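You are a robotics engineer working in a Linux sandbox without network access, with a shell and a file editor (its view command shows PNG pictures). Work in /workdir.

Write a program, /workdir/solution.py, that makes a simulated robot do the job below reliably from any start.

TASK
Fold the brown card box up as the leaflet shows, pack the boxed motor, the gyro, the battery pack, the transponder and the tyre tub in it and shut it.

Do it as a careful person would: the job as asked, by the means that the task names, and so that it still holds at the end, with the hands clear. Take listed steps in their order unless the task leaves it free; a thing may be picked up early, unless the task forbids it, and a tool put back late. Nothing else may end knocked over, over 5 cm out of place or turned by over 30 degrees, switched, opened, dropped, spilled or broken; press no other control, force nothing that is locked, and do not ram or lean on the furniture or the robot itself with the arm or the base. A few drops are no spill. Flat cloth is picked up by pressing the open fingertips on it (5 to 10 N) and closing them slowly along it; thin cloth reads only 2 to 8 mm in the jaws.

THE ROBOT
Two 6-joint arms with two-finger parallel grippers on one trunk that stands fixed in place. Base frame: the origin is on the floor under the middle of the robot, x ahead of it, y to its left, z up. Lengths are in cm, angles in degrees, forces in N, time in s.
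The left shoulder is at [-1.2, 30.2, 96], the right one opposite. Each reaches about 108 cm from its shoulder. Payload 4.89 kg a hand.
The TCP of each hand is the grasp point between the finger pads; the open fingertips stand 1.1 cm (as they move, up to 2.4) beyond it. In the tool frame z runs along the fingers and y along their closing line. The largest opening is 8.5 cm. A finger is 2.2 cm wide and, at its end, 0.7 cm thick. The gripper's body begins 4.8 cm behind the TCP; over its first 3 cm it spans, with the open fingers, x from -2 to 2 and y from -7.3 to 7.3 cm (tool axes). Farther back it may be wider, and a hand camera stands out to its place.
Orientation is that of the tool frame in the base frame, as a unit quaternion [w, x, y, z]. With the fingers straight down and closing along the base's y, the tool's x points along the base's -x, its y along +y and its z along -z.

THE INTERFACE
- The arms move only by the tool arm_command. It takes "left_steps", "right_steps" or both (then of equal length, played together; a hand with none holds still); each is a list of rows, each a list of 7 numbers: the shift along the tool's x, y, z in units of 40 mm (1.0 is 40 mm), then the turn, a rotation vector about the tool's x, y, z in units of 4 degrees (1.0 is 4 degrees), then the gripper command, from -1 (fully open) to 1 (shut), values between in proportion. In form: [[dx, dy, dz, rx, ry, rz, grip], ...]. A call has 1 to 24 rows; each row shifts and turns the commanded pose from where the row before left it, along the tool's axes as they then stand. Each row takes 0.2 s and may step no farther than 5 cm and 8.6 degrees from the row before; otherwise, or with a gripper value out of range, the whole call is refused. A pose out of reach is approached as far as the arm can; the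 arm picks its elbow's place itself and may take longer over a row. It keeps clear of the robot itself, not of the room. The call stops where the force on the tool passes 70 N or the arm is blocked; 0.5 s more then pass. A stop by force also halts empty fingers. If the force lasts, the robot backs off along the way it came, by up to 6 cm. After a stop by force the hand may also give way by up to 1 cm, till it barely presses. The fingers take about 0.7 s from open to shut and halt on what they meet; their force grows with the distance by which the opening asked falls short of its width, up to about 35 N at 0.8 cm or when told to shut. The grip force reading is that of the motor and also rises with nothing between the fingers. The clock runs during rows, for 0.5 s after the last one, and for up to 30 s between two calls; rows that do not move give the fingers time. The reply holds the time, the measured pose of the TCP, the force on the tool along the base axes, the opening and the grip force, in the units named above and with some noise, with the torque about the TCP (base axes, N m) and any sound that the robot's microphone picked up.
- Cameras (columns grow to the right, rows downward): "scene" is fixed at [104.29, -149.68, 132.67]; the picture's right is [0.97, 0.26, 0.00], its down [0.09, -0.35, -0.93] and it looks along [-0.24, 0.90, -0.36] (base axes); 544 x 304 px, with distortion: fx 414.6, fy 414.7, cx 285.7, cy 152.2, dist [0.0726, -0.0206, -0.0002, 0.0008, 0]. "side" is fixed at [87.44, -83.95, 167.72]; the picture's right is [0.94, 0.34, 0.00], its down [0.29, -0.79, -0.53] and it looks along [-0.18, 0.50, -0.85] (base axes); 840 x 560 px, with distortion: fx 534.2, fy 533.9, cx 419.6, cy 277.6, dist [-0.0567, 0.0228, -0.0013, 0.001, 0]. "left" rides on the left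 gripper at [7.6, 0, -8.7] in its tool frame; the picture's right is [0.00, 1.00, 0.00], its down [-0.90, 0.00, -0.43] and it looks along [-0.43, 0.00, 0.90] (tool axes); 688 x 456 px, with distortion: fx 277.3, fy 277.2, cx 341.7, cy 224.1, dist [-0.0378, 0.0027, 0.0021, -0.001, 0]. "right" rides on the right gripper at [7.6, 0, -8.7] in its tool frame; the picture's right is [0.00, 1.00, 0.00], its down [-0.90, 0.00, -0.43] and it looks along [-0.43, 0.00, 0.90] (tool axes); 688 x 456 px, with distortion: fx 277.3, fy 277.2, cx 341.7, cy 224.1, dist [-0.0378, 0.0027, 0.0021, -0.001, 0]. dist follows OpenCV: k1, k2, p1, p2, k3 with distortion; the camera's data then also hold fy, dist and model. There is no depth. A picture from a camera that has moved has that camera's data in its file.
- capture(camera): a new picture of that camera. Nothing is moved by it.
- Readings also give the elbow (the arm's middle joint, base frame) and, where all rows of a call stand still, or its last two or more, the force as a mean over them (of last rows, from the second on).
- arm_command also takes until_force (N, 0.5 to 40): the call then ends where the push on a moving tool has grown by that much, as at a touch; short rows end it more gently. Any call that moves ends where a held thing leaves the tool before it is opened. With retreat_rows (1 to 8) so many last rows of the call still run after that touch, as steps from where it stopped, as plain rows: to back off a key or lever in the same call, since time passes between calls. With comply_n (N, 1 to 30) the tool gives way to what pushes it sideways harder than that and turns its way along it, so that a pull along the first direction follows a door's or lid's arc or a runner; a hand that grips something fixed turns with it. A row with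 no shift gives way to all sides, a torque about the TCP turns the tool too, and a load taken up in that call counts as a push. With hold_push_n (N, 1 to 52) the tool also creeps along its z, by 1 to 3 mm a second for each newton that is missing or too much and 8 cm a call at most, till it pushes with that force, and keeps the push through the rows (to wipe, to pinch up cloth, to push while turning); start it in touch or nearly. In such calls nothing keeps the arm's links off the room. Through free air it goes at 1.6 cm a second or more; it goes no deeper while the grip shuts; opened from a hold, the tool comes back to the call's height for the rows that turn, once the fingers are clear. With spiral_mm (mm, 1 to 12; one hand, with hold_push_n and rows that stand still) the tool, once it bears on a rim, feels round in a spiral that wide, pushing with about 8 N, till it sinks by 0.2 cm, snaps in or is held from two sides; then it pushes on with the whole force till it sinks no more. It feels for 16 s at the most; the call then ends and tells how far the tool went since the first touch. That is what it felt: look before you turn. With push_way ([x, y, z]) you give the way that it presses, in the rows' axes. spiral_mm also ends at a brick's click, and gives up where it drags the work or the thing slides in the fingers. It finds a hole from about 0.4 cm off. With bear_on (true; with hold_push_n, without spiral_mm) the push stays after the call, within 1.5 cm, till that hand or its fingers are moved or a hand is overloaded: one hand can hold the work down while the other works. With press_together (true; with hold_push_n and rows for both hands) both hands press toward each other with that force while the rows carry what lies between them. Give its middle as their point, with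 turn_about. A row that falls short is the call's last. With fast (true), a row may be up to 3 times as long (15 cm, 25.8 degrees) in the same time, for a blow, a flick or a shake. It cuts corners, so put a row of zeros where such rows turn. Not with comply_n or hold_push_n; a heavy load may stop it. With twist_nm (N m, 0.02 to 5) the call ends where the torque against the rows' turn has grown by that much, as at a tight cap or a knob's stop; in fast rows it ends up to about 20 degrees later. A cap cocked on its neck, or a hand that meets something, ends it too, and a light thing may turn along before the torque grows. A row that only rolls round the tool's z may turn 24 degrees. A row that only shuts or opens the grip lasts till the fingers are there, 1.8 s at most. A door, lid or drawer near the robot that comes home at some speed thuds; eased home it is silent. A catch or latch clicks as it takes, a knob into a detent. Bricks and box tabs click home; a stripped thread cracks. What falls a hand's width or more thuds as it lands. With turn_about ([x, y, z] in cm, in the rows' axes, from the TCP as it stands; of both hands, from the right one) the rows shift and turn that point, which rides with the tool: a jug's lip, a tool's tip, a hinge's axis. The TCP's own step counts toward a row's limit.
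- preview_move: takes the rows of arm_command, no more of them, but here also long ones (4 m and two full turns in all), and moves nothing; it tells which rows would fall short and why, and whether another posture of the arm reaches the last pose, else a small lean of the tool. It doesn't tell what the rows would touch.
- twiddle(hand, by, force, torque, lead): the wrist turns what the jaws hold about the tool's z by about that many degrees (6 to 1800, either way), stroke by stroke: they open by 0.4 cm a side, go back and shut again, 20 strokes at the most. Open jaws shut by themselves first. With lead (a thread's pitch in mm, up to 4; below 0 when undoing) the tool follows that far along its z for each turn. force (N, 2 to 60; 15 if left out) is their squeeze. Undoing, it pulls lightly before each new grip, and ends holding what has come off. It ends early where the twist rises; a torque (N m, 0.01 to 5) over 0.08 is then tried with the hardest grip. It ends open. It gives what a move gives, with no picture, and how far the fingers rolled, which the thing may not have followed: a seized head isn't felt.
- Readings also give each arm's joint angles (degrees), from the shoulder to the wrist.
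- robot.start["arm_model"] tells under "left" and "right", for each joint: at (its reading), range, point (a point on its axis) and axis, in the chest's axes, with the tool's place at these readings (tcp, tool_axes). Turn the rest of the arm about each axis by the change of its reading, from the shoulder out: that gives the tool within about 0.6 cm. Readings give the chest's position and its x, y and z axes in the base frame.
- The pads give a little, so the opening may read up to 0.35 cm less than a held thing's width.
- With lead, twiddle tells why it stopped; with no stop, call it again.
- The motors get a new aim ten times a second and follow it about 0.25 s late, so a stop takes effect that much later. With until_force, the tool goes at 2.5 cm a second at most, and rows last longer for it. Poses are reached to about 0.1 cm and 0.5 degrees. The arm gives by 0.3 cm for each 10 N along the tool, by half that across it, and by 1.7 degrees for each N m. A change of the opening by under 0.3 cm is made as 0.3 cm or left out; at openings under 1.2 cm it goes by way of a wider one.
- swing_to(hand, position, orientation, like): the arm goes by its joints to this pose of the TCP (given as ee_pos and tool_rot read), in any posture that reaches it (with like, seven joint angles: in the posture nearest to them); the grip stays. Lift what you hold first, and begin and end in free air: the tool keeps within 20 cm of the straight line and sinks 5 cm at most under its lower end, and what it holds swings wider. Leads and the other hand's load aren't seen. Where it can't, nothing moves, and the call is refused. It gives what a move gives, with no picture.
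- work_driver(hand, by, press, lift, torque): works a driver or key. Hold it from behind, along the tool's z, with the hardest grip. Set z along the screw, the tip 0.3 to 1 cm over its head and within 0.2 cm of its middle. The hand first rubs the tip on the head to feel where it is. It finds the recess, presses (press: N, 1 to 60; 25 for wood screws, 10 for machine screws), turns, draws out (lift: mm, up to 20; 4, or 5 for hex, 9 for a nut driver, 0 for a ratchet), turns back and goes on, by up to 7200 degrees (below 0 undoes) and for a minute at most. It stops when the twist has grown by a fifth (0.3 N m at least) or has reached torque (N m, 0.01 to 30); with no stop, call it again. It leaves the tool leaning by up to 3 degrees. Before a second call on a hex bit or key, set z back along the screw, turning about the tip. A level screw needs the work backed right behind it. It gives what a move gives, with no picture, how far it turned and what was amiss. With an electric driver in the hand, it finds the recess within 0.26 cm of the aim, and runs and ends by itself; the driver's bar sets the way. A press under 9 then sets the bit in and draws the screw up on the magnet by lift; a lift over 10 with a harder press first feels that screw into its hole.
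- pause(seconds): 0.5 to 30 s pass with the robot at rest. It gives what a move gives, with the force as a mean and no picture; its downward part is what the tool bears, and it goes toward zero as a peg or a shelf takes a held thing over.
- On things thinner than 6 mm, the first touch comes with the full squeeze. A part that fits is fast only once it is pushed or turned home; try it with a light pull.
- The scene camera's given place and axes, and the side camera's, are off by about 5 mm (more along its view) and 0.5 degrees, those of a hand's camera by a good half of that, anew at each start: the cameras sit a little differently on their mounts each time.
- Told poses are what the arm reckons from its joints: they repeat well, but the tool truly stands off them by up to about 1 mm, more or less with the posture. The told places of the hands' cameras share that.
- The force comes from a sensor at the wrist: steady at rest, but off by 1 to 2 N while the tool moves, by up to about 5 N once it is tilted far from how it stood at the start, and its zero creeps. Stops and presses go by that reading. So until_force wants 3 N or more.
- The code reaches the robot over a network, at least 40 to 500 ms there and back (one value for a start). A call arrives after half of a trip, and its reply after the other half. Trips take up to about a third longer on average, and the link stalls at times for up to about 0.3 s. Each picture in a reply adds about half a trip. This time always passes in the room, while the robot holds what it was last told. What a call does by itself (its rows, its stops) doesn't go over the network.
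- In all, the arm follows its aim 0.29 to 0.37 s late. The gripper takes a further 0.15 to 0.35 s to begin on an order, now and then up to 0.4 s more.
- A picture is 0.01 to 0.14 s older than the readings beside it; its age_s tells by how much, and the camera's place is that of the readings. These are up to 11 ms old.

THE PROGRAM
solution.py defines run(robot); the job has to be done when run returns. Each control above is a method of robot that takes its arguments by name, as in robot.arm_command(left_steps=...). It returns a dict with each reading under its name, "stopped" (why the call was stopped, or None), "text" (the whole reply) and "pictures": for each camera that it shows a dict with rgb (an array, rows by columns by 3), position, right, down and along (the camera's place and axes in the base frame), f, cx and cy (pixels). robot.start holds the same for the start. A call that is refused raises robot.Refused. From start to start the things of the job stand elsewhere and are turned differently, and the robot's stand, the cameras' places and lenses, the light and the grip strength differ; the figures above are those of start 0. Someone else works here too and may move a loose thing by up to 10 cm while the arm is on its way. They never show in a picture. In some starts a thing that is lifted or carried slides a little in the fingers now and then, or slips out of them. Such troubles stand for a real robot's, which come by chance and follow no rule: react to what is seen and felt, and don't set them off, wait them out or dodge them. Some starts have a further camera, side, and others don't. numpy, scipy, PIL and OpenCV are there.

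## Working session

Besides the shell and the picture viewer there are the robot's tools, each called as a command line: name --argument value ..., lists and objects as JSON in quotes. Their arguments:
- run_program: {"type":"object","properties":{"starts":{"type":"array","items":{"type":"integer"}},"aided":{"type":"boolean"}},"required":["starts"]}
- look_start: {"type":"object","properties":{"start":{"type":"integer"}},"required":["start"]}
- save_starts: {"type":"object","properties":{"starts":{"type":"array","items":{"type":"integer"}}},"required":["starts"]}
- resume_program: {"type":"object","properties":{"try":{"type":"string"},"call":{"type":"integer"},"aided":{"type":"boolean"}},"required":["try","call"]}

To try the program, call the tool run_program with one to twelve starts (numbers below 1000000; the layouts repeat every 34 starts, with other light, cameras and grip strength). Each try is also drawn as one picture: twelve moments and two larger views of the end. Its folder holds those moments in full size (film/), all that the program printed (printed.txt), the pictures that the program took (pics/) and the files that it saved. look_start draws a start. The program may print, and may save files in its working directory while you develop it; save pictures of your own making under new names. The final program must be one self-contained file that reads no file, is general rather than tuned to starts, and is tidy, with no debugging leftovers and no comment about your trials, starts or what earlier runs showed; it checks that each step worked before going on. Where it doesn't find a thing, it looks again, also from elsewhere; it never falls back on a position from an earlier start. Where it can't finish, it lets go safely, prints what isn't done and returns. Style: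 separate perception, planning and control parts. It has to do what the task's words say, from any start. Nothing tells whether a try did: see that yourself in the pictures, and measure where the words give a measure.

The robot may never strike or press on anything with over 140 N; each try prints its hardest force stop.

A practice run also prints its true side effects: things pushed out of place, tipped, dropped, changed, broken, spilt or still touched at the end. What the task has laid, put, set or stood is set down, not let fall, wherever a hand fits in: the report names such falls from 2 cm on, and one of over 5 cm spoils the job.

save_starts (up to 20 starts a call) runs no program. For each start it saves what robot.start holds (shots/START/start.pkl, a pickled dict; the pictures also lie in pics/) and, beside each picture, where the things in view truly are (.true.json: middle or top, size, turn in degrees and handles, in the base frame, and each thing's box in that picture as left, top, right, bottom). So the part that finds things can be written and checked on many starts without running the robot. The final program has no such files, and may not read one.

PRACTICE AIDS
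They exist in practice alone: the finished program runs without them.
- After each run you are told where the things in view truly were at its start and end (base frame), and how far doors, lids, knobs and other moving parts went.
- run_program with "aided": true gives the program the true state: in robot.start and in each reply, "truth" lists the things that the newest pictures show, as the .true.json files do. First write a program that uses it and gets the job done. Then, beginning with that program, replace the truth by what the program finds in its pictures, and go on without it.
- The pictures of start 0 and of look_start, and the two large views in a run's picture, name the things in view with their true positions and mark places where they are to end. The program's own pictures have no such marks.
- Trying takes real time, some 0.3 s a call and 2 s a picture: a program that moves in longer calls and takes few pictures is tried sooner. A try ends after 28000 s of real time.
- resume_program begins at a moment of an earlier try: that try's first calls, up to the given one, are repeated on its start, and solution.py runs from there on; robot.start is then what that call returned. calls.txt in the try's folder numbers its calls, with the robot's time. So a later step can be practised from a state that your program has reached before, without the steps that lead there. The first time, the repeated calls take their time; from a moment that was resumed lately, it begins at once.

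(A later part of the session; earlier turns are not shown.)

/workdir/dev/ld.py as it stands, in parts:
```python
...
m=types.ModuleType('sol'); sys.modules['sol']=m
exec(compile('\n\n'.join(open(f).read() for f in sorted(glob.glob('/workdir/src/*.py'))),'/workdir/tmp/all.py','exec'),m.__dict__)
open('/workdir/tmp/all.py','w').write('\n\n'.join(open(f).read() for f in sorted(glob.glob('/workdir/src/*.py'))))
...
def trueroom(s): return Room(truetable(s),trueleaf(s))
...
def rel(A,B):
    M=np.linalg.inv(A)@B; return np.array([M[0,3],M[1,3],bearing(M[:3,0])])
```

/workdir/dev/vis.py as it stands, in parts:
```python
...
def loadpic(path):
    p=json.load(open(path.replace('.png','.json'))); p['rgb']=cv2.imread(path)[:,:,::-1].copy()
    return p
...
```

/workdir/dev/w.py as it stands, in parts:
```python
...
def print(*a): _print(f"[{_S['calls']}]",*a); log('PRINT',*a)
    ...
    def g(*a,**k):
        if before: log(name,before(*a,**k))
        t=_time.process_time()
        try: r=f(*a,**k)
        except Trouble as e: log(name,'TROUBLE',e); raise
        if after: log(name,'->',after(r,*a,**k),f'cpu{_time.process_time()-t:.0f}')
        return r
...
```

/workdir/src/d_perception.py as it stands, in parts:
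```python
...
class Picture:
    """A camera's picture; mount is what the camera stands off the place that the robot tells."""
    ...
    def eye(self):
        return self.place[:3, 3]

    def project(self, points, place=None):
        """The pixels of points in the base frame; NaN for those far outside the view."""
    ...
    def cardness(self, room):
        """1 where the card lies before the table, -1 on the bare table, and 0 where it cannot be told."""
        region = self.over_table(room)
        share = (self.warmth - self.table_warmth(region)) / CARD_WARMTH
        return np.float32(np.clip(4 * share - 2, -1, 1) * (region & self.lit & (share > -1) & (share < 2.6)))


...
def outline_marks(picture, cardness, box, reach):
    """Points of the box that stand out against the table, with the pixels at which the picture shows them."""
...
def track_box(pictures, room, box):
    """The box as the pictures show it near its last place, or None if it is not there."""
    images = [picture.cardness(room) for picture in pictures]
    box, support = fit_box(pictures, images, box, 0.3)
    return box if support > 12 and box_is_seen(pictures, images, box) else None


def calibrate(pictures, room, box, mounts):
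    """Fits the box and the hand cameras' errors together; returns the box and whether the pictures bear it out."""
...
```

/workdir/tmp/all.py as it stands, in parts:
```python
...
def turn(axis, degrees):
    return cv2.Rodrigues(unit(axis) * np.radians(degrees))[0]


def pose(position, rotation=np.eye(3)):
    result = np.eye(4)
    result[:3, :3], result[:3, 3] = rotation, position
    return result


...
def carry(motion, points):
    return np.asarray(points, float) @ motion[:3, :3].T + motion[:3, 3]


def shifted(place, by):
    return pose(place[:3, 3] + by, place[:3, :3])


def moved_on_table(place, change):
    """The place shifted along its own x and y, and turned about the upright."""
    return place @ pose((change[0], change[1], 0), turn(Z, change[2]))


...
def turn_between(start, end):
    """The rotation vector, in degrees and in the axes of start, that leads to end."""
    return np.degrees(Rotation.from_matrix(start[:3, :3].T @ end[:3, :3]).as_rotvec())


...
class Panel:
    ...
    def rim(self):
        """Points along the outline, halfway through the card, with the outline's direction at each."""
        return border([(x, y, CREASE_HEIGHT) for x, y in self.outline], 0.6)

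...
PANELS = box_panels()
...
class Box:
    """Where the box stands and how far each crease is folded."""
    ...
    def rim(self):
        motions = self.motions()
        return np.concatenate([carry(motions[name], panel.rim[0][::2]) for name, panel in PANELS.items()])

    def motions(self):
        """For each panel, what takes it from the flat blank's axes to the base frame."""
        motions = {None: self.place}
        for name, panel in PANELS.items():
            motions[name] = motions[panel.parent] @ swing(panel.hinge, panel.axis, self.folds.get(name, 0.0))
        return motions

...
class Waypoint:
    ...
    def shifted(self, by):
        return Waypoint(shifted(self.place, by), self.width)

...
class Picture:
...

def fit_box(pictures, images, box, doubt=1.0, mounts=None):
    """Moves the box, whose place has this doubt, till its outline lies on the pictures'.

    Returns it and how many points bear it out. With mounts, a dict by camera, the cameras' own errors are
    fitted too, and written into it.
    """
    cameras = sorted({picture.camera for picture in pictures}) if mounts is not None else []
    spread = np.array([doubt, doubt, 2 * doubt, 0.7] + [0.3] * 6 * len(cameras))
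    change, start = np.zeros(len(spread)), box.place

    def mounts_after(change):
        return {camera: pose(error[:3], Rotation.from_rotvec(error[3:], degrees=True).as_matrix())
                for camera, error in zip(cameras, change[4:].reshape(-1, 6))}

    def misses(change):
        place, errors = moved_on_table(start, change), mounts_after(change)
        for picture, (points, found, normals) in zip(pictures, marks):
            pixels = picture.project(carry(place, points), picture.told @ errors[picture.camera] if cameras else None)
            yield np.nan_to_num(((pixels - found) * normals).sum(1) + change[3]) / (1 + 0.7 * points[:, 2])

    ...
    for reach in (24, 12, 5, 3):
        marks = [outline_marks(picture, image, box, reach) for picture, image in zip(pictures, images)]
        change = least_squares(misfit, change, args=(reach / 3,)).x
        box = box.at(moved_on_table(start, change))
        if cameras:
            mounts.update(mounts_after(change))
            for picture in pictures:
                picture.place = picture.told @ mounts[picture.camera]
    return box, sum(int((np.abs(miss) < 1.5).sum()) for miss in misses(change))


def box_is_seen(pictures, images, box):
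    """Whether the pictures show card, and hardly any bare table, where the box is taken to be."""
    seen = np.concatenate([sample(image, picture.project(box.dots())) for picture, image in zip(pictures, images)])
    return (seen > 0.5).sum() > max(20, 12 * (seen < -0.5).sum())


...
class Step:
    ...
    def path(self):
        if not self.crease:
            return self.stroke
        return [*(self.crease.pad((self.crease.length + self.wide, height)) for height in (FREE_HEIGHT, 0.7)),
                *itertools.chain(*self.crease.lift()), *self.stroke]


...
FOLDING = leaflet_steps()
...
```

```bash
cd /workdir && cat >> dev/ld.py <<'E'
def callpics(run):
    """pictures by call number"""
    calls=[int(l.split()[0]) for l in open(f'/workdir/runs/{run}/calls.txt') if 'capture' in l]
    fs=[f for f in sorted(glob.glob(f'/workdir/runs/{run}/pics/[0-9][0-9][0-9]*_*.png'),key=lambda f:int(os.path.basename(f).split('_')[0])) if not os.path.basename(f).startswith('000')]
    return dict(zip(calls[-len(fs):],fs))
def pic(f,mounts={}):
    c=os.path.basename(f)[:-4].split('_')[1]; return Picture(c,loadpic(f),mounts.get(c,np.eye(4)))
def mount(t,r): return pose(t,Rotation.from_rotvec(r,degrees=True).as_matrix())
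def overlay(p,box,marks=True,room=None,col=(0,255,0)):
    im=np.uint8(p.rgb[:,:,::-1]).copy(); M=box.motions()
    for n,pa in PANELS.items():
        for u in p.project(carry(M[n],pa.rim[0])):
            if np.isfinite(u).all(): cv2.circle(im,tuple(np.int32(u*16)),12,col,-1,cv2.LINE_AA,4)
    if marks:
        for u in m.outline_marks(p,p.cardness(room),box,5)[1]: cv2.circle(im,tuple(np.int32(u*16)),24,(0,0,255),-1,cv2.LINE_AA,4)
    return im
def sheet(ims,cols=3,s=.7,labels=None,out='/workdir/tmp/m.png'):
    ims=[cv2.resize(i,(int(688*s),int(456*s)),interpolation=cv2.INTER_AREA) for i in ims]
    for i,l in zip(ims,labels or []): cv2.putText(i,str(l),(5,18),0,.6,(255,0,255),2)
    while len(ims)%cols: ims.append(ims[0]*0)
    cv2.imwrite(out,np.vstack([np.hstack(ims[i:i+cols]) for i in range(0,len(ims),cols)]))
def folds_after(n):
    f={}
    for s in FOLDING[:n]: f.update(s.result)
    return f
E
cat > tmp/t1.py <<'E'
exec(open('/workdir/dev/ld.py').read())
F=callpics('043_start0'); room=trueroom(0)
mo={'left':mount([0.07,-0.34,-0.62],[0.05,0.04,0.11]),'right':mount([0.28,-0.17,0.28],[-0.09,-0.04,-0.18])}
b=Box(pose([69.6,-30.8,74],turn(Z,40)),{})
b,_=calibrate([pic(F[n]) for n in(41,44,48,50)],room,b,{}); true=moved_on_table(b.place,(.18,.02,-.1)); print(true[:3,3])
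L=[(61,0),(105,2),(112,3),(191,7),(202,8),(237,8)]
sheet([overlay(pic(F[c],mo),Box(true,folds_after(k)),room=room) for c,k in L],2,1.,[c for c,k in L])
E
python tmp/t1.py
```

```text
[ 69.8 -30.9  74. ]
```

View /workdir/tmp/m.png

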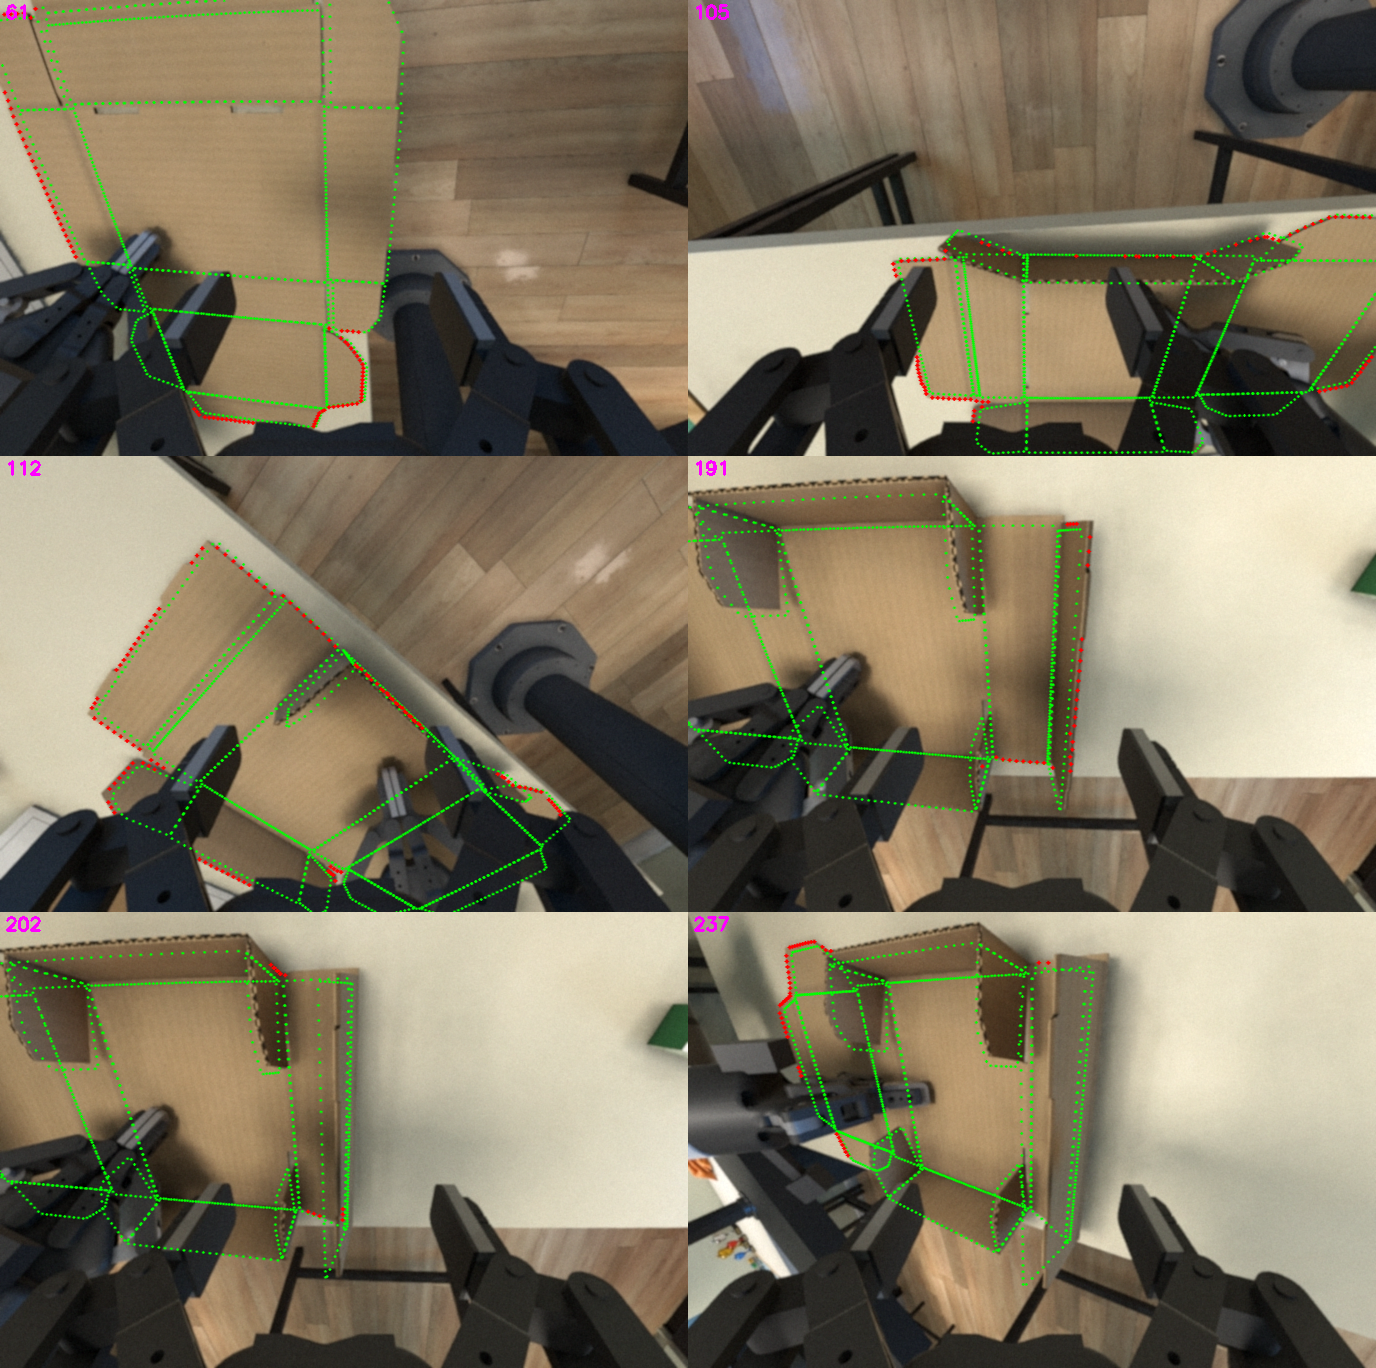

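```bash
cd /workdir && cat > tmp/t1.py <<'E'
exec(open('/workdir/dev/ld.py').read())
F=callpics('043_start0'); room=trueroom(0)
true=pose([69.8,-30.9,74],turn(Z,40))
src=open('/workdir/tmp/all.py').read()
for L in ((41,44,48,50),(41,44,48,50,53,61),(38,41,44,48,50,53,61)):
  for sp in ('[0.3] * 6','[.3,.3,.7,.3,.3,.3]','[1,1,2,1,1,1]'):
    i=src.index('def fit_box'); exec(src[i:src.index('def box_is_seen')].replace('[0.3] * 6',sp).replace('    return box, sum','    global B; B=change[3],[round(float(np.sqrt(np.median(x**2))),2) for x in misses(change)]\n    return box, sum'),m.__dict__)
    mo={}; b,_=calibrate([pic(F[n]) for n in L],room,Box(true,{}),mo)
    print(L,sp,rel(b.place,true),{c:(M[:3,3],turn_between(np.eye(4),M)) for c,M in mo.items()},m.B)
sheet([overlay(pic(F[c],mo),b,room=room) for c in (44,50,53,61)],2,1.,(44,50,53,61))
E
python tmp/t1.py | sed 's/array//g'
```

```text
(41, 44, 48, 50) [0.3] * 6 [ 0.18  0.02 -0.1 ] {'left': (([ 0.07, -0.34, -0.62]), ([0.05, 0.04, 0.11])), 'right': (([ 0.27, -0.17,  0.28]), ([-0.09, -0.03, -0.18]))} (np.float64(-0.3954475329138258), [0.6, 0.5, 0.71, 0.44])
(41, 44, 48, 50) [.3,.3,.7,.3,.3,.3] [ 0.18  0.02 -0.08] {'left': (([ 0.08, -0.33, -0.67]), ([0.03, 0.04, 0.11])), 'right': (([ 0.27, -0.15,  0.29]), ([-0.08, -0.03, -0.18]))} (np.float64(-0.3085208937724525), [0.55, 0.47, 0.64, 0.44])
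(41, 44, 48, 50) [1,1,2,1,1,1] [ 0.17  0.06 -0.52] {'left': (([ 0.09, -0.53, -0.7 ]), ([-0.26,  0.09, -0.22])), 'right': (([ 0.49, -0.38,  0.26]), ([-0.46, -0.31, -0.6 ]))} (np.float64(-0.2377875477166444), [0.47, 0.39, 0.56, 0.38])
(41, 44, 48, 50, 53, 61) [0.3] * 6 [ 0.15  0.02 -0.04] {'left': (([ 0.18, -0.36, -0.63]), ([ 0.03, -0.07,  0.12])), 'right': (([ 0.27, -0.04,  0.4 ]), ([ 0.05,  0.09, -0.27]))} (np.float64(-0.6130265800194334), [0.6, 0.51, 0.89, 0.39, 0.33, 2.68])
(41, 44, 48, 50, 53, 61) [.3,.3,.7,.3,.3,.3] [ 0.14  0.02 -0.04] {'left': (([ 0.17, -0.38, -0.67]), ([ 0.  , -0.05,  0.13])), 'right': (([ 0.26, -0.02,  0.42]), ([ 0.06,  0.09, -0.27]))} (np.float64(-0.5480067110129768), [0.61, 0.55, 0.77, 0.45, 0.29, 2.67])
(41, 44, 48, 50, 53, 61) [1,1,2,1,1,1] [ 0.11  0.01 -0.26] {'left': (([ 0.21, -0.56, -0.68]), ([-0.26, -0.08, -0.01])), 'right': (([0.46, 0.16, 0.42]), ([ 0.35, -0.04, -0.71]))} (np.float64(-0.6377773711431366), [0.53, 0.52, 1.04, 0.46, 0.18, 1.67])
(38, 41, 44, 48, 50, 53, 61) [0.3] * 6 [ 0.1   0.02 -0.  ] {'left': (([ 0.23, -0.38, -0.65]), ([ 0.02, -0.12,  0.14])), 'right': (([ 0.24, -0.06,  0.48]), ([-0.09,  0.01, -0.19]))} (np.float64(-0.6041711439154164), [0.49, 0.8, 0.64, 0.4, 0.47, 0.31, 2.83])
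(38, 41, 44, 48, 50, 53, 61) [.3,.3,.7,.3,.3,.3] [ 0.1   0.01 -0.02] {'left': (([ 0.21, -0.39, -0.67]), ([-0.  , -0.1 ,  0.14])), 'right': (([ 0.25, -0.06,  0.53]), ([-0.07,  0.  , -0.2 ]))} (np.float64(-0.6501655523951808), [0.43, 0.75, 0.6, 0.37, 0.5, 0.32, 2.9])
(38, 41, 44, 48, 50, 53, 61) [1,1,2,1,1,1] [ 0.07  0.02 -0.23] {'left': (([ 0.29, -0.57, -0.69]), ([-0.26, -0.16, -0.02])), 'right': (([ 0.49, -0.03,  0.52]), ([-0.07, -0.25, -0.52]))} (np.float64(-0.717343268541241), [0.45, 0.7, 0.66, 0.44, 0.6, 0.2, 2.66])
```

View /workdir/tmp/m.png

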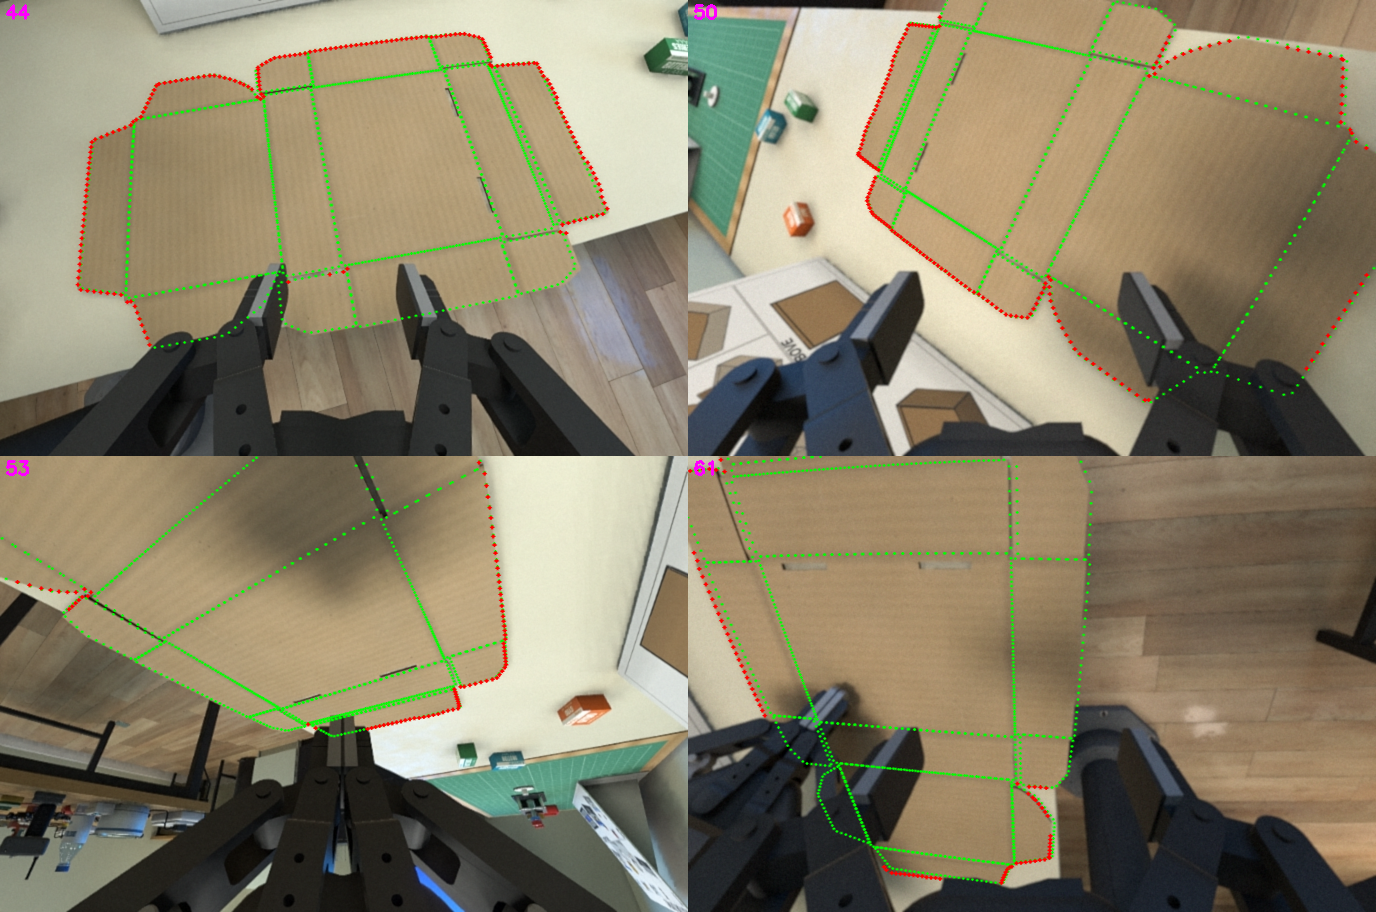

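```bash
cd /workdir && cat > tmp/t1.py <<'E'
exec(open('/workdir/dev/ld.py').read())
F=callpics('043_start0'); room=trueroom(0)
true=pose([69.8,-30.9,74],turn(Z,40))
src=open('/workdir/tmp/all.py').read()
i=src.index('def fit_box'); exec(src[i:src.index('def box_is_seen')].replace('[0.3] * 6','[1,1,1,1,1,1]').replace('    return box, sum','    global B; B=round(float(change[3]),2),[round(float(np.sqrt(np.median(x**2))),2) for x in misses(change)]\n    return box, sum'),m.__dict__)
for n in (38,41,44,48,50,53,61):
    mo={}; p=pic(F[n]); b,s=m.fit_box([p],[p.cardness(room)],Box(true,{}),.001,mo)
    print(n,s,json.load(open(F[n].replace('png','json')))['age_s'],p.told[:3,3],p.told[:3,2],{c:(M[:3,3],turn_between(np.eye(4),M)) for c,M in mo.items()},m.B)
cv2.imwrite('/workdir/tmp/m.png',cv2.resize(overlay(p,b,False),None,fx=2,fy=2,interpolation=cv2.INTER_CUBIC))
E
python tmp/t1.py | sed 's/array//g'
```

```text
38 146 0.037 [ 65.72 -26.69 114.34] [ 0.12 -0.21 -0.97] {'right': (([ 0.19, -0.03,  0.31]), ([-0.2,  0.1, -0.1]))} (-0.14, [0.26])
41 161 0.042 [ 57.7  -21.41 110.83] [ 0.45 -0.13 -0.88] {'left': (([ 0.27, -0.11, -0.56]), ([ 0.02, -0.02,  0.23]))} (-0.33, [0.31])
44 188 0.047 [ 54.51 -33.22  97.5 ] [ 0.24  0.14 -0.96] {'left': (([-0.1 , -0.54, -0.56]), ([0.16, 0.15, 0.27]))} (-0.08, [0.32])
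48 145 0.047 [ 66.33 -26.25 112.22] [ 0.21 -0.12 -0.97] {'right': (([ 0.34, -0.1 ,  0.36]), ([-0.23, -0.07, -0.15]))} (-0.17, [0.35])
50 163 0.037 [ 59.65 -14.68  97.78] [ 0.36 -0.22 -0.91] {'right': (([0.36, 0.25, 0.32]), ([ 0.29, -0.07, -0.25]))} (-0.26, [0.38])
53 82 0.035 [ 68.95 -13.09  89.25] [ 0.15 -0.83 -0.54] {'left': (([ 0.21, -0.4 , -0.97]), ([-0.02, -0.1 , -0.03]))} (-0.06, [0.16])
61 87 0.031 [ 65.17 -45.15  94.25] [-0.21  0.39 -0.9 ] {'right': (([0.54, 0.1 , 0.46]), ([ 0.22,  0.27, -0.01]))} (-0.15, [0.18])
```

View /workdir/tmp/m.png

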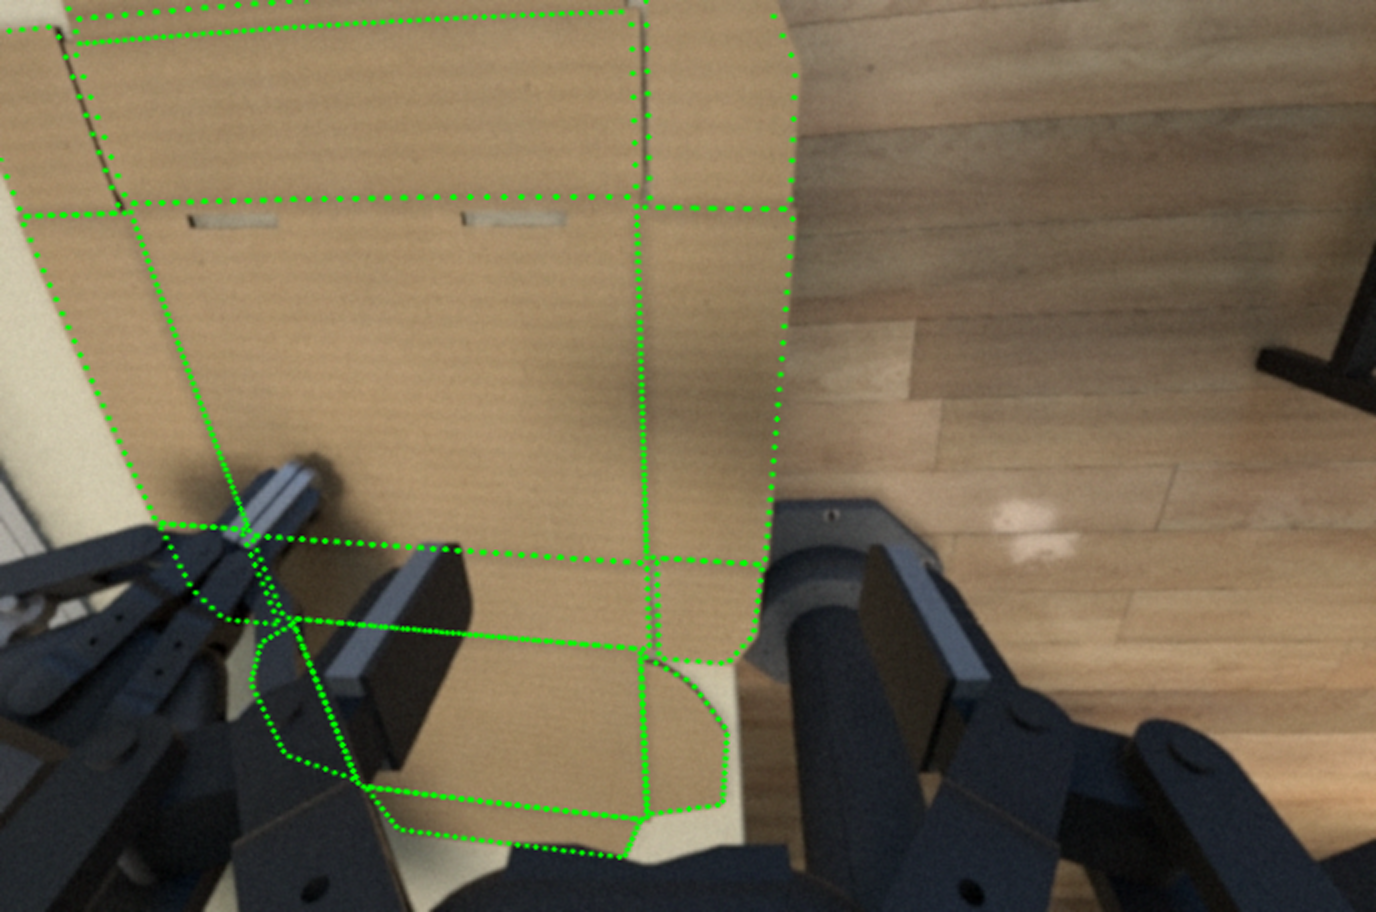

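```bash
cd /workdir && cat > tmp/t1.py <<'E'
exec(open('/workdir/dev/ld.py').read())
F=callpics('043_start0'); room=trueroom(0)
mo={'left':mount([0.07,-0.34,-0.62],[0.05,0.04,0.11]),'right':mount([0.28,-0.17,0.28],[-0.09,-0.04,-0.18])}
true=pose([69.8,-30.9,74],turn(Z,40)); b=Box(moved_on_table(true,(-.18,-.02,.1)),{})
for n,err in ((53,(.22,.12,-.2)),(61,(-.56,-.05,-.1))):
    b=track_box([pic(F[n],mo)],room,b); print(n,rel(true,b.place),'truth',rel(true,moved_on_table(b.place,err)))
E
python tmp/t1.py
```

```text
53 [-0.22 -0.12  0.19] truth [-0.    0.   -0.01]
61 [0.53 0.05 0.15] truth [-0.03 -0.    0.05]
```

```bash
cd /workdir && cat > tmp/t2.py <<'E'
exec(open('/workdir/dev/ld.py').read())
room=trueroom(0); groups=[]
for run,true,calls in (('043_start0',pose([69.8,-30.9,74],turn(Z,40)),(38,41,44,48,50,53,61)),('042_start0',pose([69.5,-30.8,74],turn(Z,40)),None)):
    F=callpics(run); calls=calls or [c for c in F if 38<=c<=79]
    for n in calls:
        p=pic(F[n]); im=p.cardness(room); b,s=m.fit_box([p],[im],Box(true,{}),.3,{})
        pts,found,normals=m.outline_marks(p,im,b,3); groups.append((run,n,p,true,pts,found,normals))
def res(x,show=False,free=()):
    out=[]
    for run,n,p,true,pts,found,normals in groups:
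        c=x[:12] if p.camera=='left' else x[12:24]; bx=x[24:27] if run[2]=='3' else x[27:30]
        L,D=p.lens.copy(),p.distortion.copy()
        p.lens[0,0]*=1+c[6]/100; p.lens[1,1]*=1+c[6]/100; p.lens[0,2]+=c[7]; p.lens[1,2]+=c[8]; p.distortion[0]+=c[9]/100
        px=p.project(carry(shifted(moved_on_table(true,bx),c[10]*Z),pts),p.told@mount(c[:3],c[3:6])); p.lens,p.distortion=L,D
        r=np.nan_to_num(((px-found)*normals).sum(1)+c[11]); out.append(r)
    if show: return [f'{g[1]}{g[2].camera[0]}:{np.median(abs(r)):.1f}' for g,r in zip(groups,out)]
    return np.concatenate(out)
for name,extra in (('pose',[]),('f',[6]),('c',[7,8]),('k',[9]),('z',[10]),('all',[6,7,8,9,10])):
    idx=[i+o for o in(0,12) for i in [0,1,2,3,4,5,11]+extra]+list(range(24,30))
    def full(y): x=np.zeros(30); x[idx]=y; return x
    f=least_squares(lambda y:np.r_[res(full(y)),y*2],np.zeros(len(idx)),loss='soft_l1'); x=full(f.x)
    print(name,round(f.cost),x[:12],x[12:24],x[24:]); print('   ',*res(x,True))
E
python tmp/t2.py
```

```text
pose 1363 [ 0.33 -0.55 -0.73 -0.24 -0.15 -0.47  0.    0.    0.    0.    0.   -0.82] [ 0.21 -0.34  0.58 -0.41  0.35 -0.78  0.    0.    0.    0.    0.   -0.65] [-0.03 -0.04  0.72  0.05  0.01  0.74]
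    38r:1.0 41l:0.9 44l:0.7 48r:0.7 50r:1.9 53l:0.3 61r:2.5 38r:1.2 41l:0.7 44l:1.6 48r:0.5 50r:0.9 53l:0.4 61r:1.9 66l:0.2 70r:0.3 72l:0.7 75l:0.3 77r:0.5 79l:0.7
f 1232 [ 0.17 -0.58 -1.04 -0.25  0.09 -0.45  1.58  0.    0.    0.    0.   -1.51] [ 0.41 -0.34  0.16 -0.39  0.05 -0.85  1.72  0.    0.    0.    0.   -1.19] [-0.04 -0.06  0.73  0.06 -0.    0.81]
    38r:0.8 41l:0.5 44l:0.7 48r:0.7 50r:1.6 53l:0.4 61r:2.1 38r:0.7 41l:0.7 44l:1.3 48r:0.5 50r:1.0 53l:0.7 61r:1.7 66l:0.3 70r:0.3 72l:0.7 75l:0.3 77r:0.4 79l:0.7
c 1173 [ 0.31 -0.56 -0.73 -0.13 -0.05 -0.54  0.    0.56 -0.77  0.    0.   -0.72] [ 0.67 -0.23  0.66  0.02  0.89 -1.05  0.    6.65 -1.25  0.    0.   -1.05] [-0.06 -0.02  0.85  0.03  0.04  0.87]
    38r:0.8 41l:0.7 44l:0.5 48r:0.6 50r:1.4 53l:0.4 61r:1.1 38r:0.9 41l:0.7 44l:1.2 48r:0.7 50r:1.7 53l:0.5 61r:0.7 66l:0.2 70r:0.5 72l:0.8 75l:0.2 77r:0.7 79l:0.8
k 1352 [ 0.31 -0.55 -0.82 -0.22 -0.12 -0.48  0.    0.    0.    0.29  0.   -0.73] [ 0.28 -0.32  0.47 -0.36  0.25 -0.81  0.    0.    0.    0.46  0.   -0.58] [-0.02 -0.03  0.74  0.05  0.02  0.75]
    38r:1.0 41l:0.9 44l:0.7 48r:0.6 50r:1.8 53l:0.3 61r:2.3 38r:1.2 41l:0.7 44l:1.5 48r:0.5 50r:0.9 53l:0.3 61r:1.8 66l:0.2 70r:0.4 72l:0.7 75l:0.2 77r:0.5 79l:0.7
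z 1226 [ 0.28 -0.47 -0.8  -0.17 -0.1  -0.45  0.    0.    0.    0.    0.08 -0.83] [ 0.07 -0.27 -0.05 -0.51  0.48 -0.85  0.    0.    0.    0.    0.71 -0.91] [-0.05  0.    0.75  0.04  0.    0.8 ]
    38r:1.0 41l:0.7 44l:0.8 48r:0.6 50r:1.4 53l:0.3 61r:1.8 38r:1.0 41l:0.7 44l:1.1 48r:0.4 50r:1.3 53l:0.4 61r:1.5 66l:0.2 70r:0.3 72l:0.8 75l:0.2 77r:0.4 79l:0.7
all 1019 [ 0.03 -0.49 -1.29 -0.01  0.16 -0.43  1.58 -0.4  -0.82  0.75  0.06 -1.29] [ 0.7  -0.37 -0.14 -0.04  0.35 -0.95  1.44  4.33 -2.31  0.74  0.25 -1.31] [-0.06 -0.    0.8   0.04  0.02  0.84]
    38r:0.7 41l:0.5 44l:0.7 48r:0.6 50r:1.2 53l:0.4 61r:1.3 38r:0.6 41l:0.5 44l:1.0 48r:0.5 50r:1.6 53l:0.6 61r:1.1 66l:0.2 70r:0.5 72l:0.7 75l:0.3 77r:0.5 79l:0.6
```

```bash
cd /workdir && grep -n "def roll_over_stroke" -A22 runs/031_start0/solution.py; sed -n '/^def run/,$p' runs/031_start0/solution.py | tail -30; cat runs/031_start0/printed.txt runs/030_start0/printed.txt | cut -c1-150 | head -60; tail -25 runs/029_start0/printed.txt | cut -c1-150
```

```text
454:def roll_over_stroke():
455-    """One finger stands the front wall up, the other turns the inner wall down over the ears; both pinch it home."""
456-    wall = TOP_Y - WALL_Y
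457-
458-    def jaws(roll):
459-        outer = FRONT_CREASE.face(90, wall - np.interp(roll, (90, 165), (1.2, 3.2)))
460-        crease = (CREASE_HEIGHT + wall) * Y[:2] + (INNER_Y - TOP_Y) * heading(90 + min(roll, 90))[:2]
461-        span = crease + FRONT_CREASE.face(90 + roll, np.interp(roll, (120, 180), (3.7, 3.2))) - (0, CREASE_HEIGHT) - outer
462-        return FRONT_CREASE.pad(outer, bearing((-span[0], span[1])), np.linalg.norm(span))
463-
464-    start = FRONT_CREASE.behind(10, 30, ahead=-2.0)
465-    stand_up = [FRONT_CREASE.behind(angle, np.interp(angle, (40, 88), (30, 48)), overlap=1.2)
466-                for angle in np.linspace(10, 88, 10)]
467-    return [start.shifted(7 * Z - 2 * Y), start, *stand_up, *(jaws(roll) for roll in (55, *range(70, 181, 10)))]
468-# ======================================================================================
469-# Planning: which hand does what, and how it gets there
470-# ======================================================================================
471-
472-ENOUGH_ROOM = 2.5
473-LEAST_ROOM = 0.6
474-HOLD_APPROACH = 9.0
475-
476-
def run(robot):
    arms=Arms(robot); room=room45(); hands=Hands(arms,room); note(arms); resume_hold(hands,'left')
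    box=Box(pose([63.3,-24.0,74],turn(Z,42.0)),{}); hand='right'
    def J(w,z,off=0.): return FRONT_CREASE.pad((.15+off,z),0,w)
    path=[J(4.6,2.3,.2),J(4.6,.75,.2),J(3.6,.75),J(2.8,.75),J(2.2,.8),J(1.6,.9),J(1.0,.9),Waypoint(J(1.0,.9).place,0.)]
    rolled=gap(path[0].moved(box.place).place,arms.place(hand))[1]>90
    path=placer(box,rolled)(path)
    staged(arms,box,hand,path,(2,4,5,6,7,8),FW,step=.4,angle=3)
    arms.grip(hand,3); sn(arms,box,*FW)
2 right tip[-0.03 -5.82  0.38] err[-0.02 -0.33 -0.37] F[-0.4  0.3  3.5] w4.61
     >> [88, 96, 44, None, 90, 90, 90] shift [-0.   0.   0.1] 0.0 0
4 right tip[-0.   -6.16  0.51] err[-0.   -0.02 -0.25] F[ 0.3  0.  -5.2] w2.88
     >> [89, 97, 60, None, 90, 90, 90] shift [ 0.07 -0.07  0.1 ] 0.0 0
5 right tip[ 0.03 -6.34  0.82] err[0.04 0.09 0.  ] F[-0.4  4.5 -0.8] w2.56
     >> [89, 96, 64, None, 90, 90, 90] shift [ 0.07 -0.07  0.1 ] 0.0 0
6 right tip[ 0.01 -6.56  0.86] err[ 0.01  0.16 -0.06] F[-0.4  7.9  1.3] w2.24
     >> [89, 87, 77, None, 89, 90, 90] shift [ 0.07 -0.07  0.1 ] 0.0 0
7 right tip[ 0.02 -7.02  0.93] err[0.03 0.01 0.03] F[0.3 3.2 0.5] w1.31
     >> [90, 70, 105, None, 88, 90, 90] shift [ 0.01 -0.14  0.1 ] 0.0 0
8 right tip[ 0.   -7.23  0.94] err[ 0.01 -0.19  0.04] F[ 0.7 -1.9  0.7] w0.93
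     >> [90, 72, 108, None, 88, 90, 90] shift [ 0.01 -0.14  0.1 ] 0.0 0
     >> [90, 82, 97, None, 89, 90, 90] shift [ 0.01 -0.14  0.1 ] 0.0 0
  box [ 63.3 -23.9  74. ] 41.9 {'left front ear': 88, 'right back ear': 91, 'right front ear': 89, 'left side': 80, 'right side': 79, 'left back ear':
top hold left tip[0.01 3.5  0.31] err[0.   0.04 1.57] F[-0.1  7.9 28.8] w0.0
edge True fz3.6 right tip[  0.06 -13.81   0.56] err[ 0.07 -0.31  0.1 ] F[ 0.2 -4.7  1.6] w8.51
edge off -0.26
lift right tip[  0.08 -11.75   4.82] err[ 0.08 -0.4   0.22] F[-0.6 -7.   3.5] w8.58
     >> [0, 14, 0, None, 79, 88, 89] shift [0.  0.  0.1] 0.1 0
20 right tip[ 0.06 -6.6   2.41] err[ 0.06 -0.2   0.16] F[-0.3 -2.7  2.3] w4.06
     >> [3, 146, 9, None, 79, 94, 93] shift [0.  0.  0.1] 0.1 0
     >> [1, 78, 2, 80, 79, None, 89] shift [0.  0.  0.1] 0.1 0
front hold left tip[-0.01  3.48  0.57] err[-0.01  0.01  1.6 ] F[ 0.   7.5 27.9] w0.0
edge True fz2.2 right tip[ 0.07 -8.38  0.52] err[ 0.06 -0.37  0.11] F[-0.7 -8.4  2.9] w8.51
edge off -0.06
lift right tip[ 0.03 -6.44  4.44] err[ 0.02 -0.27  0.19] F[ 1.1 -6.4  3.1] w8.58
     >> [22, 78, 1, 80, None, 88, 89] shift [0.  0.  0.1] 0.1 0
25
10 right tip[ 0.01 -5.84  6.7 ] err[ 0.01 -0.14 -0.04] F[-1.1 -3.5 -2. ] w8.51
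     >> [68, 78, 1, 80, None, 88, 89] shift [0.  0.  0.1] 0.1 0
12 right tip[ 0.03 -5.1   7.37] err[ 0.03 -0.24  0.03] F[ 0.  -4.5 -0.5] w8.51
     >> [84, 70, 1, 80, None, 97, 99] shift [0.  0.  0.1] 0.1 0
13 right tip[ 0.03 -5.91  6.06] err[ 0.03 -0.18  0.07] F[-0.6 -2.7  1.9] w5.41
     >> [86, 64, 1, 81, None, 97, 99] shift [0.  0.  0.1] 0.1 0
16 right tip[ 0.04 -5.39  4.77] err[ 0.03 -0.12  0.02] F[-0.7 -0.9  1.7] w4.86
     >> [90, 86, 4, None, 88, 104, 108] shift [0.  0.  0.1] 0.1 0
18 right tip[ 0.07 -5.36  4.31] err[ 0.06 -0.02  0.46] F[-3.6  4.1 13.3] w4.54
     >> [89, 89, 12, None, 92, 103, 106] shift [0.  0.  0.1] 0.1 0
20 right tip[ 0.06 -5.75  3.01] err[ 0.06 -0.06 -0.  ] F[ 2.2 -3.5 -1.1] w3.71
     >> [89, 96, 32, None, 90, 91, 91] shift [-0.07 -0.07  0.1 ] 0.1 0
22 right tip[ 0.03 -6.24  2.69] err[ 0.02 -0.04  0.29] F[ 1.1 -0.1  6.3] w2.82
     >> [90, 98, 46, None, 90, 91, 91] shift [-0.07 -0.07  0.1 ] 0.1 0
24 right tip[ 0.   -6.58  2.54] err[-0.    0.18  0.48] F[-1.1  5.7 10.1] w1.98
     >> [90, 98, 59, None, 90, 90, 90] shift [-0.07 -0.07  0.1 ] 0.1 0
25 right tip[ 0.03 -6.72  2.56] err[0.02 0.3  0.5 ] F[-0.5  8.5 12.7] w1.89
     >> [89, 96, 64, None, 90, 90, 90] shift [-0.07 -0.07  0.1 ] 0.1 0
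     >> [88, 96, 44, None, 90, 90, 90] shift [-0.07 -0.07  0.1 ] 0.1 0
     >> [153, -50, -50] shift [ 0.15 -0.13  0.1 ] 0.1 0
     >> [80, -28, -28] shift [ 0.15 -0.13  0.1 ] 0.1 0
  box [ 63.  -23.7  74. ] 41.8 {'left side': 80, 'left back ear': -28, 'left front ear': -28}
right hold right tip[ 0.03 -3.46  1.11] err[0.04 0.02 1.09] F[-3.5  4.3 31.9] w0.0
edge True fz2.2 left tip[10.41  0.03  0.47] err[0.4  0.03 0.06] F[ 9.  -0.4 -0.1] w8.51
edge off -0.22
lift left tip[8.54 0.02 4.35] err[0.34 0.01 0.18] F[7.8 0.5 2.7] w8.58
     >> [22, 0, 0] shift [ 0.  -0.   0.1] 0.2 0
21 left tip[ 4.21 -0.    2.35] err[ 0.32 -0.    0.93] F[ 6.5  5.6 16.2] w4.13
     >> [149, -33, -33] shift [ 0.  -0.   0.1] 0.2 0
     >> [78, -17, -17] shift [ 0.  -0.   0.1] 0.2 0
  box [ 63.  -23.7  74. ] 41.9 {'right side': 78, 'left side': 80, 'right front ear': -17, 'left front ear': -28, 'right back ear': -17}
left front ear 19 right tip[-9.56 -4.47  3.3 ] err[-0.05 -0.    0.1 ] F[-0.  -0.6  0.6] w1.44
     >> [86, 165] shift [ 0.01 -0.14  0.1 ] 0.1 0
     >> [80, 88] shift [ 0.01 -0.14  0.1 ] 0.1 0
right front ear 19 right tip[ 9.5  -4.41  3.28] err[-0.    0.07  0.08] F[-0.3 -0.5 -0.8] w1.41
     >> [87, 165] shift [ 0.01 -0.14  0.1 ] 0.1 0
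     >> [78, 89] shift [ 0.01 -0.14  0.1 ] 0.1 0
left back ear 19 left tip[-9.62  4.51  3.17] err[-0.12  0.05 -0.03] F[ 0.5  1.6 -0.6] w1.44
     >> [85, 163] shift [ 0.08 -0.21  0.1 ] 0.1 0
     >> [80, 89] shift [ 0.08 -0.21  0.1 ] 0.1 0
right back ear 19 left tip[9.46 4.49 3.24] err[-0.05  0.01  0.04] F[0.7 1.7 0.6] w1.22
     >> [90, 165] shift [ 0.09 -0.35  0.1 ] 0.1 0
     >> [79, 91] shift [ 0.09 -0.35  0.1 ] 0.1 0
  box [ 63.3 -23.9  74. ] 41.9 {'left front ear': 88, 'right back ear': 91, 'right front ear': 89, 'left side': 80, 'right side': 79, 'left back ear':
```

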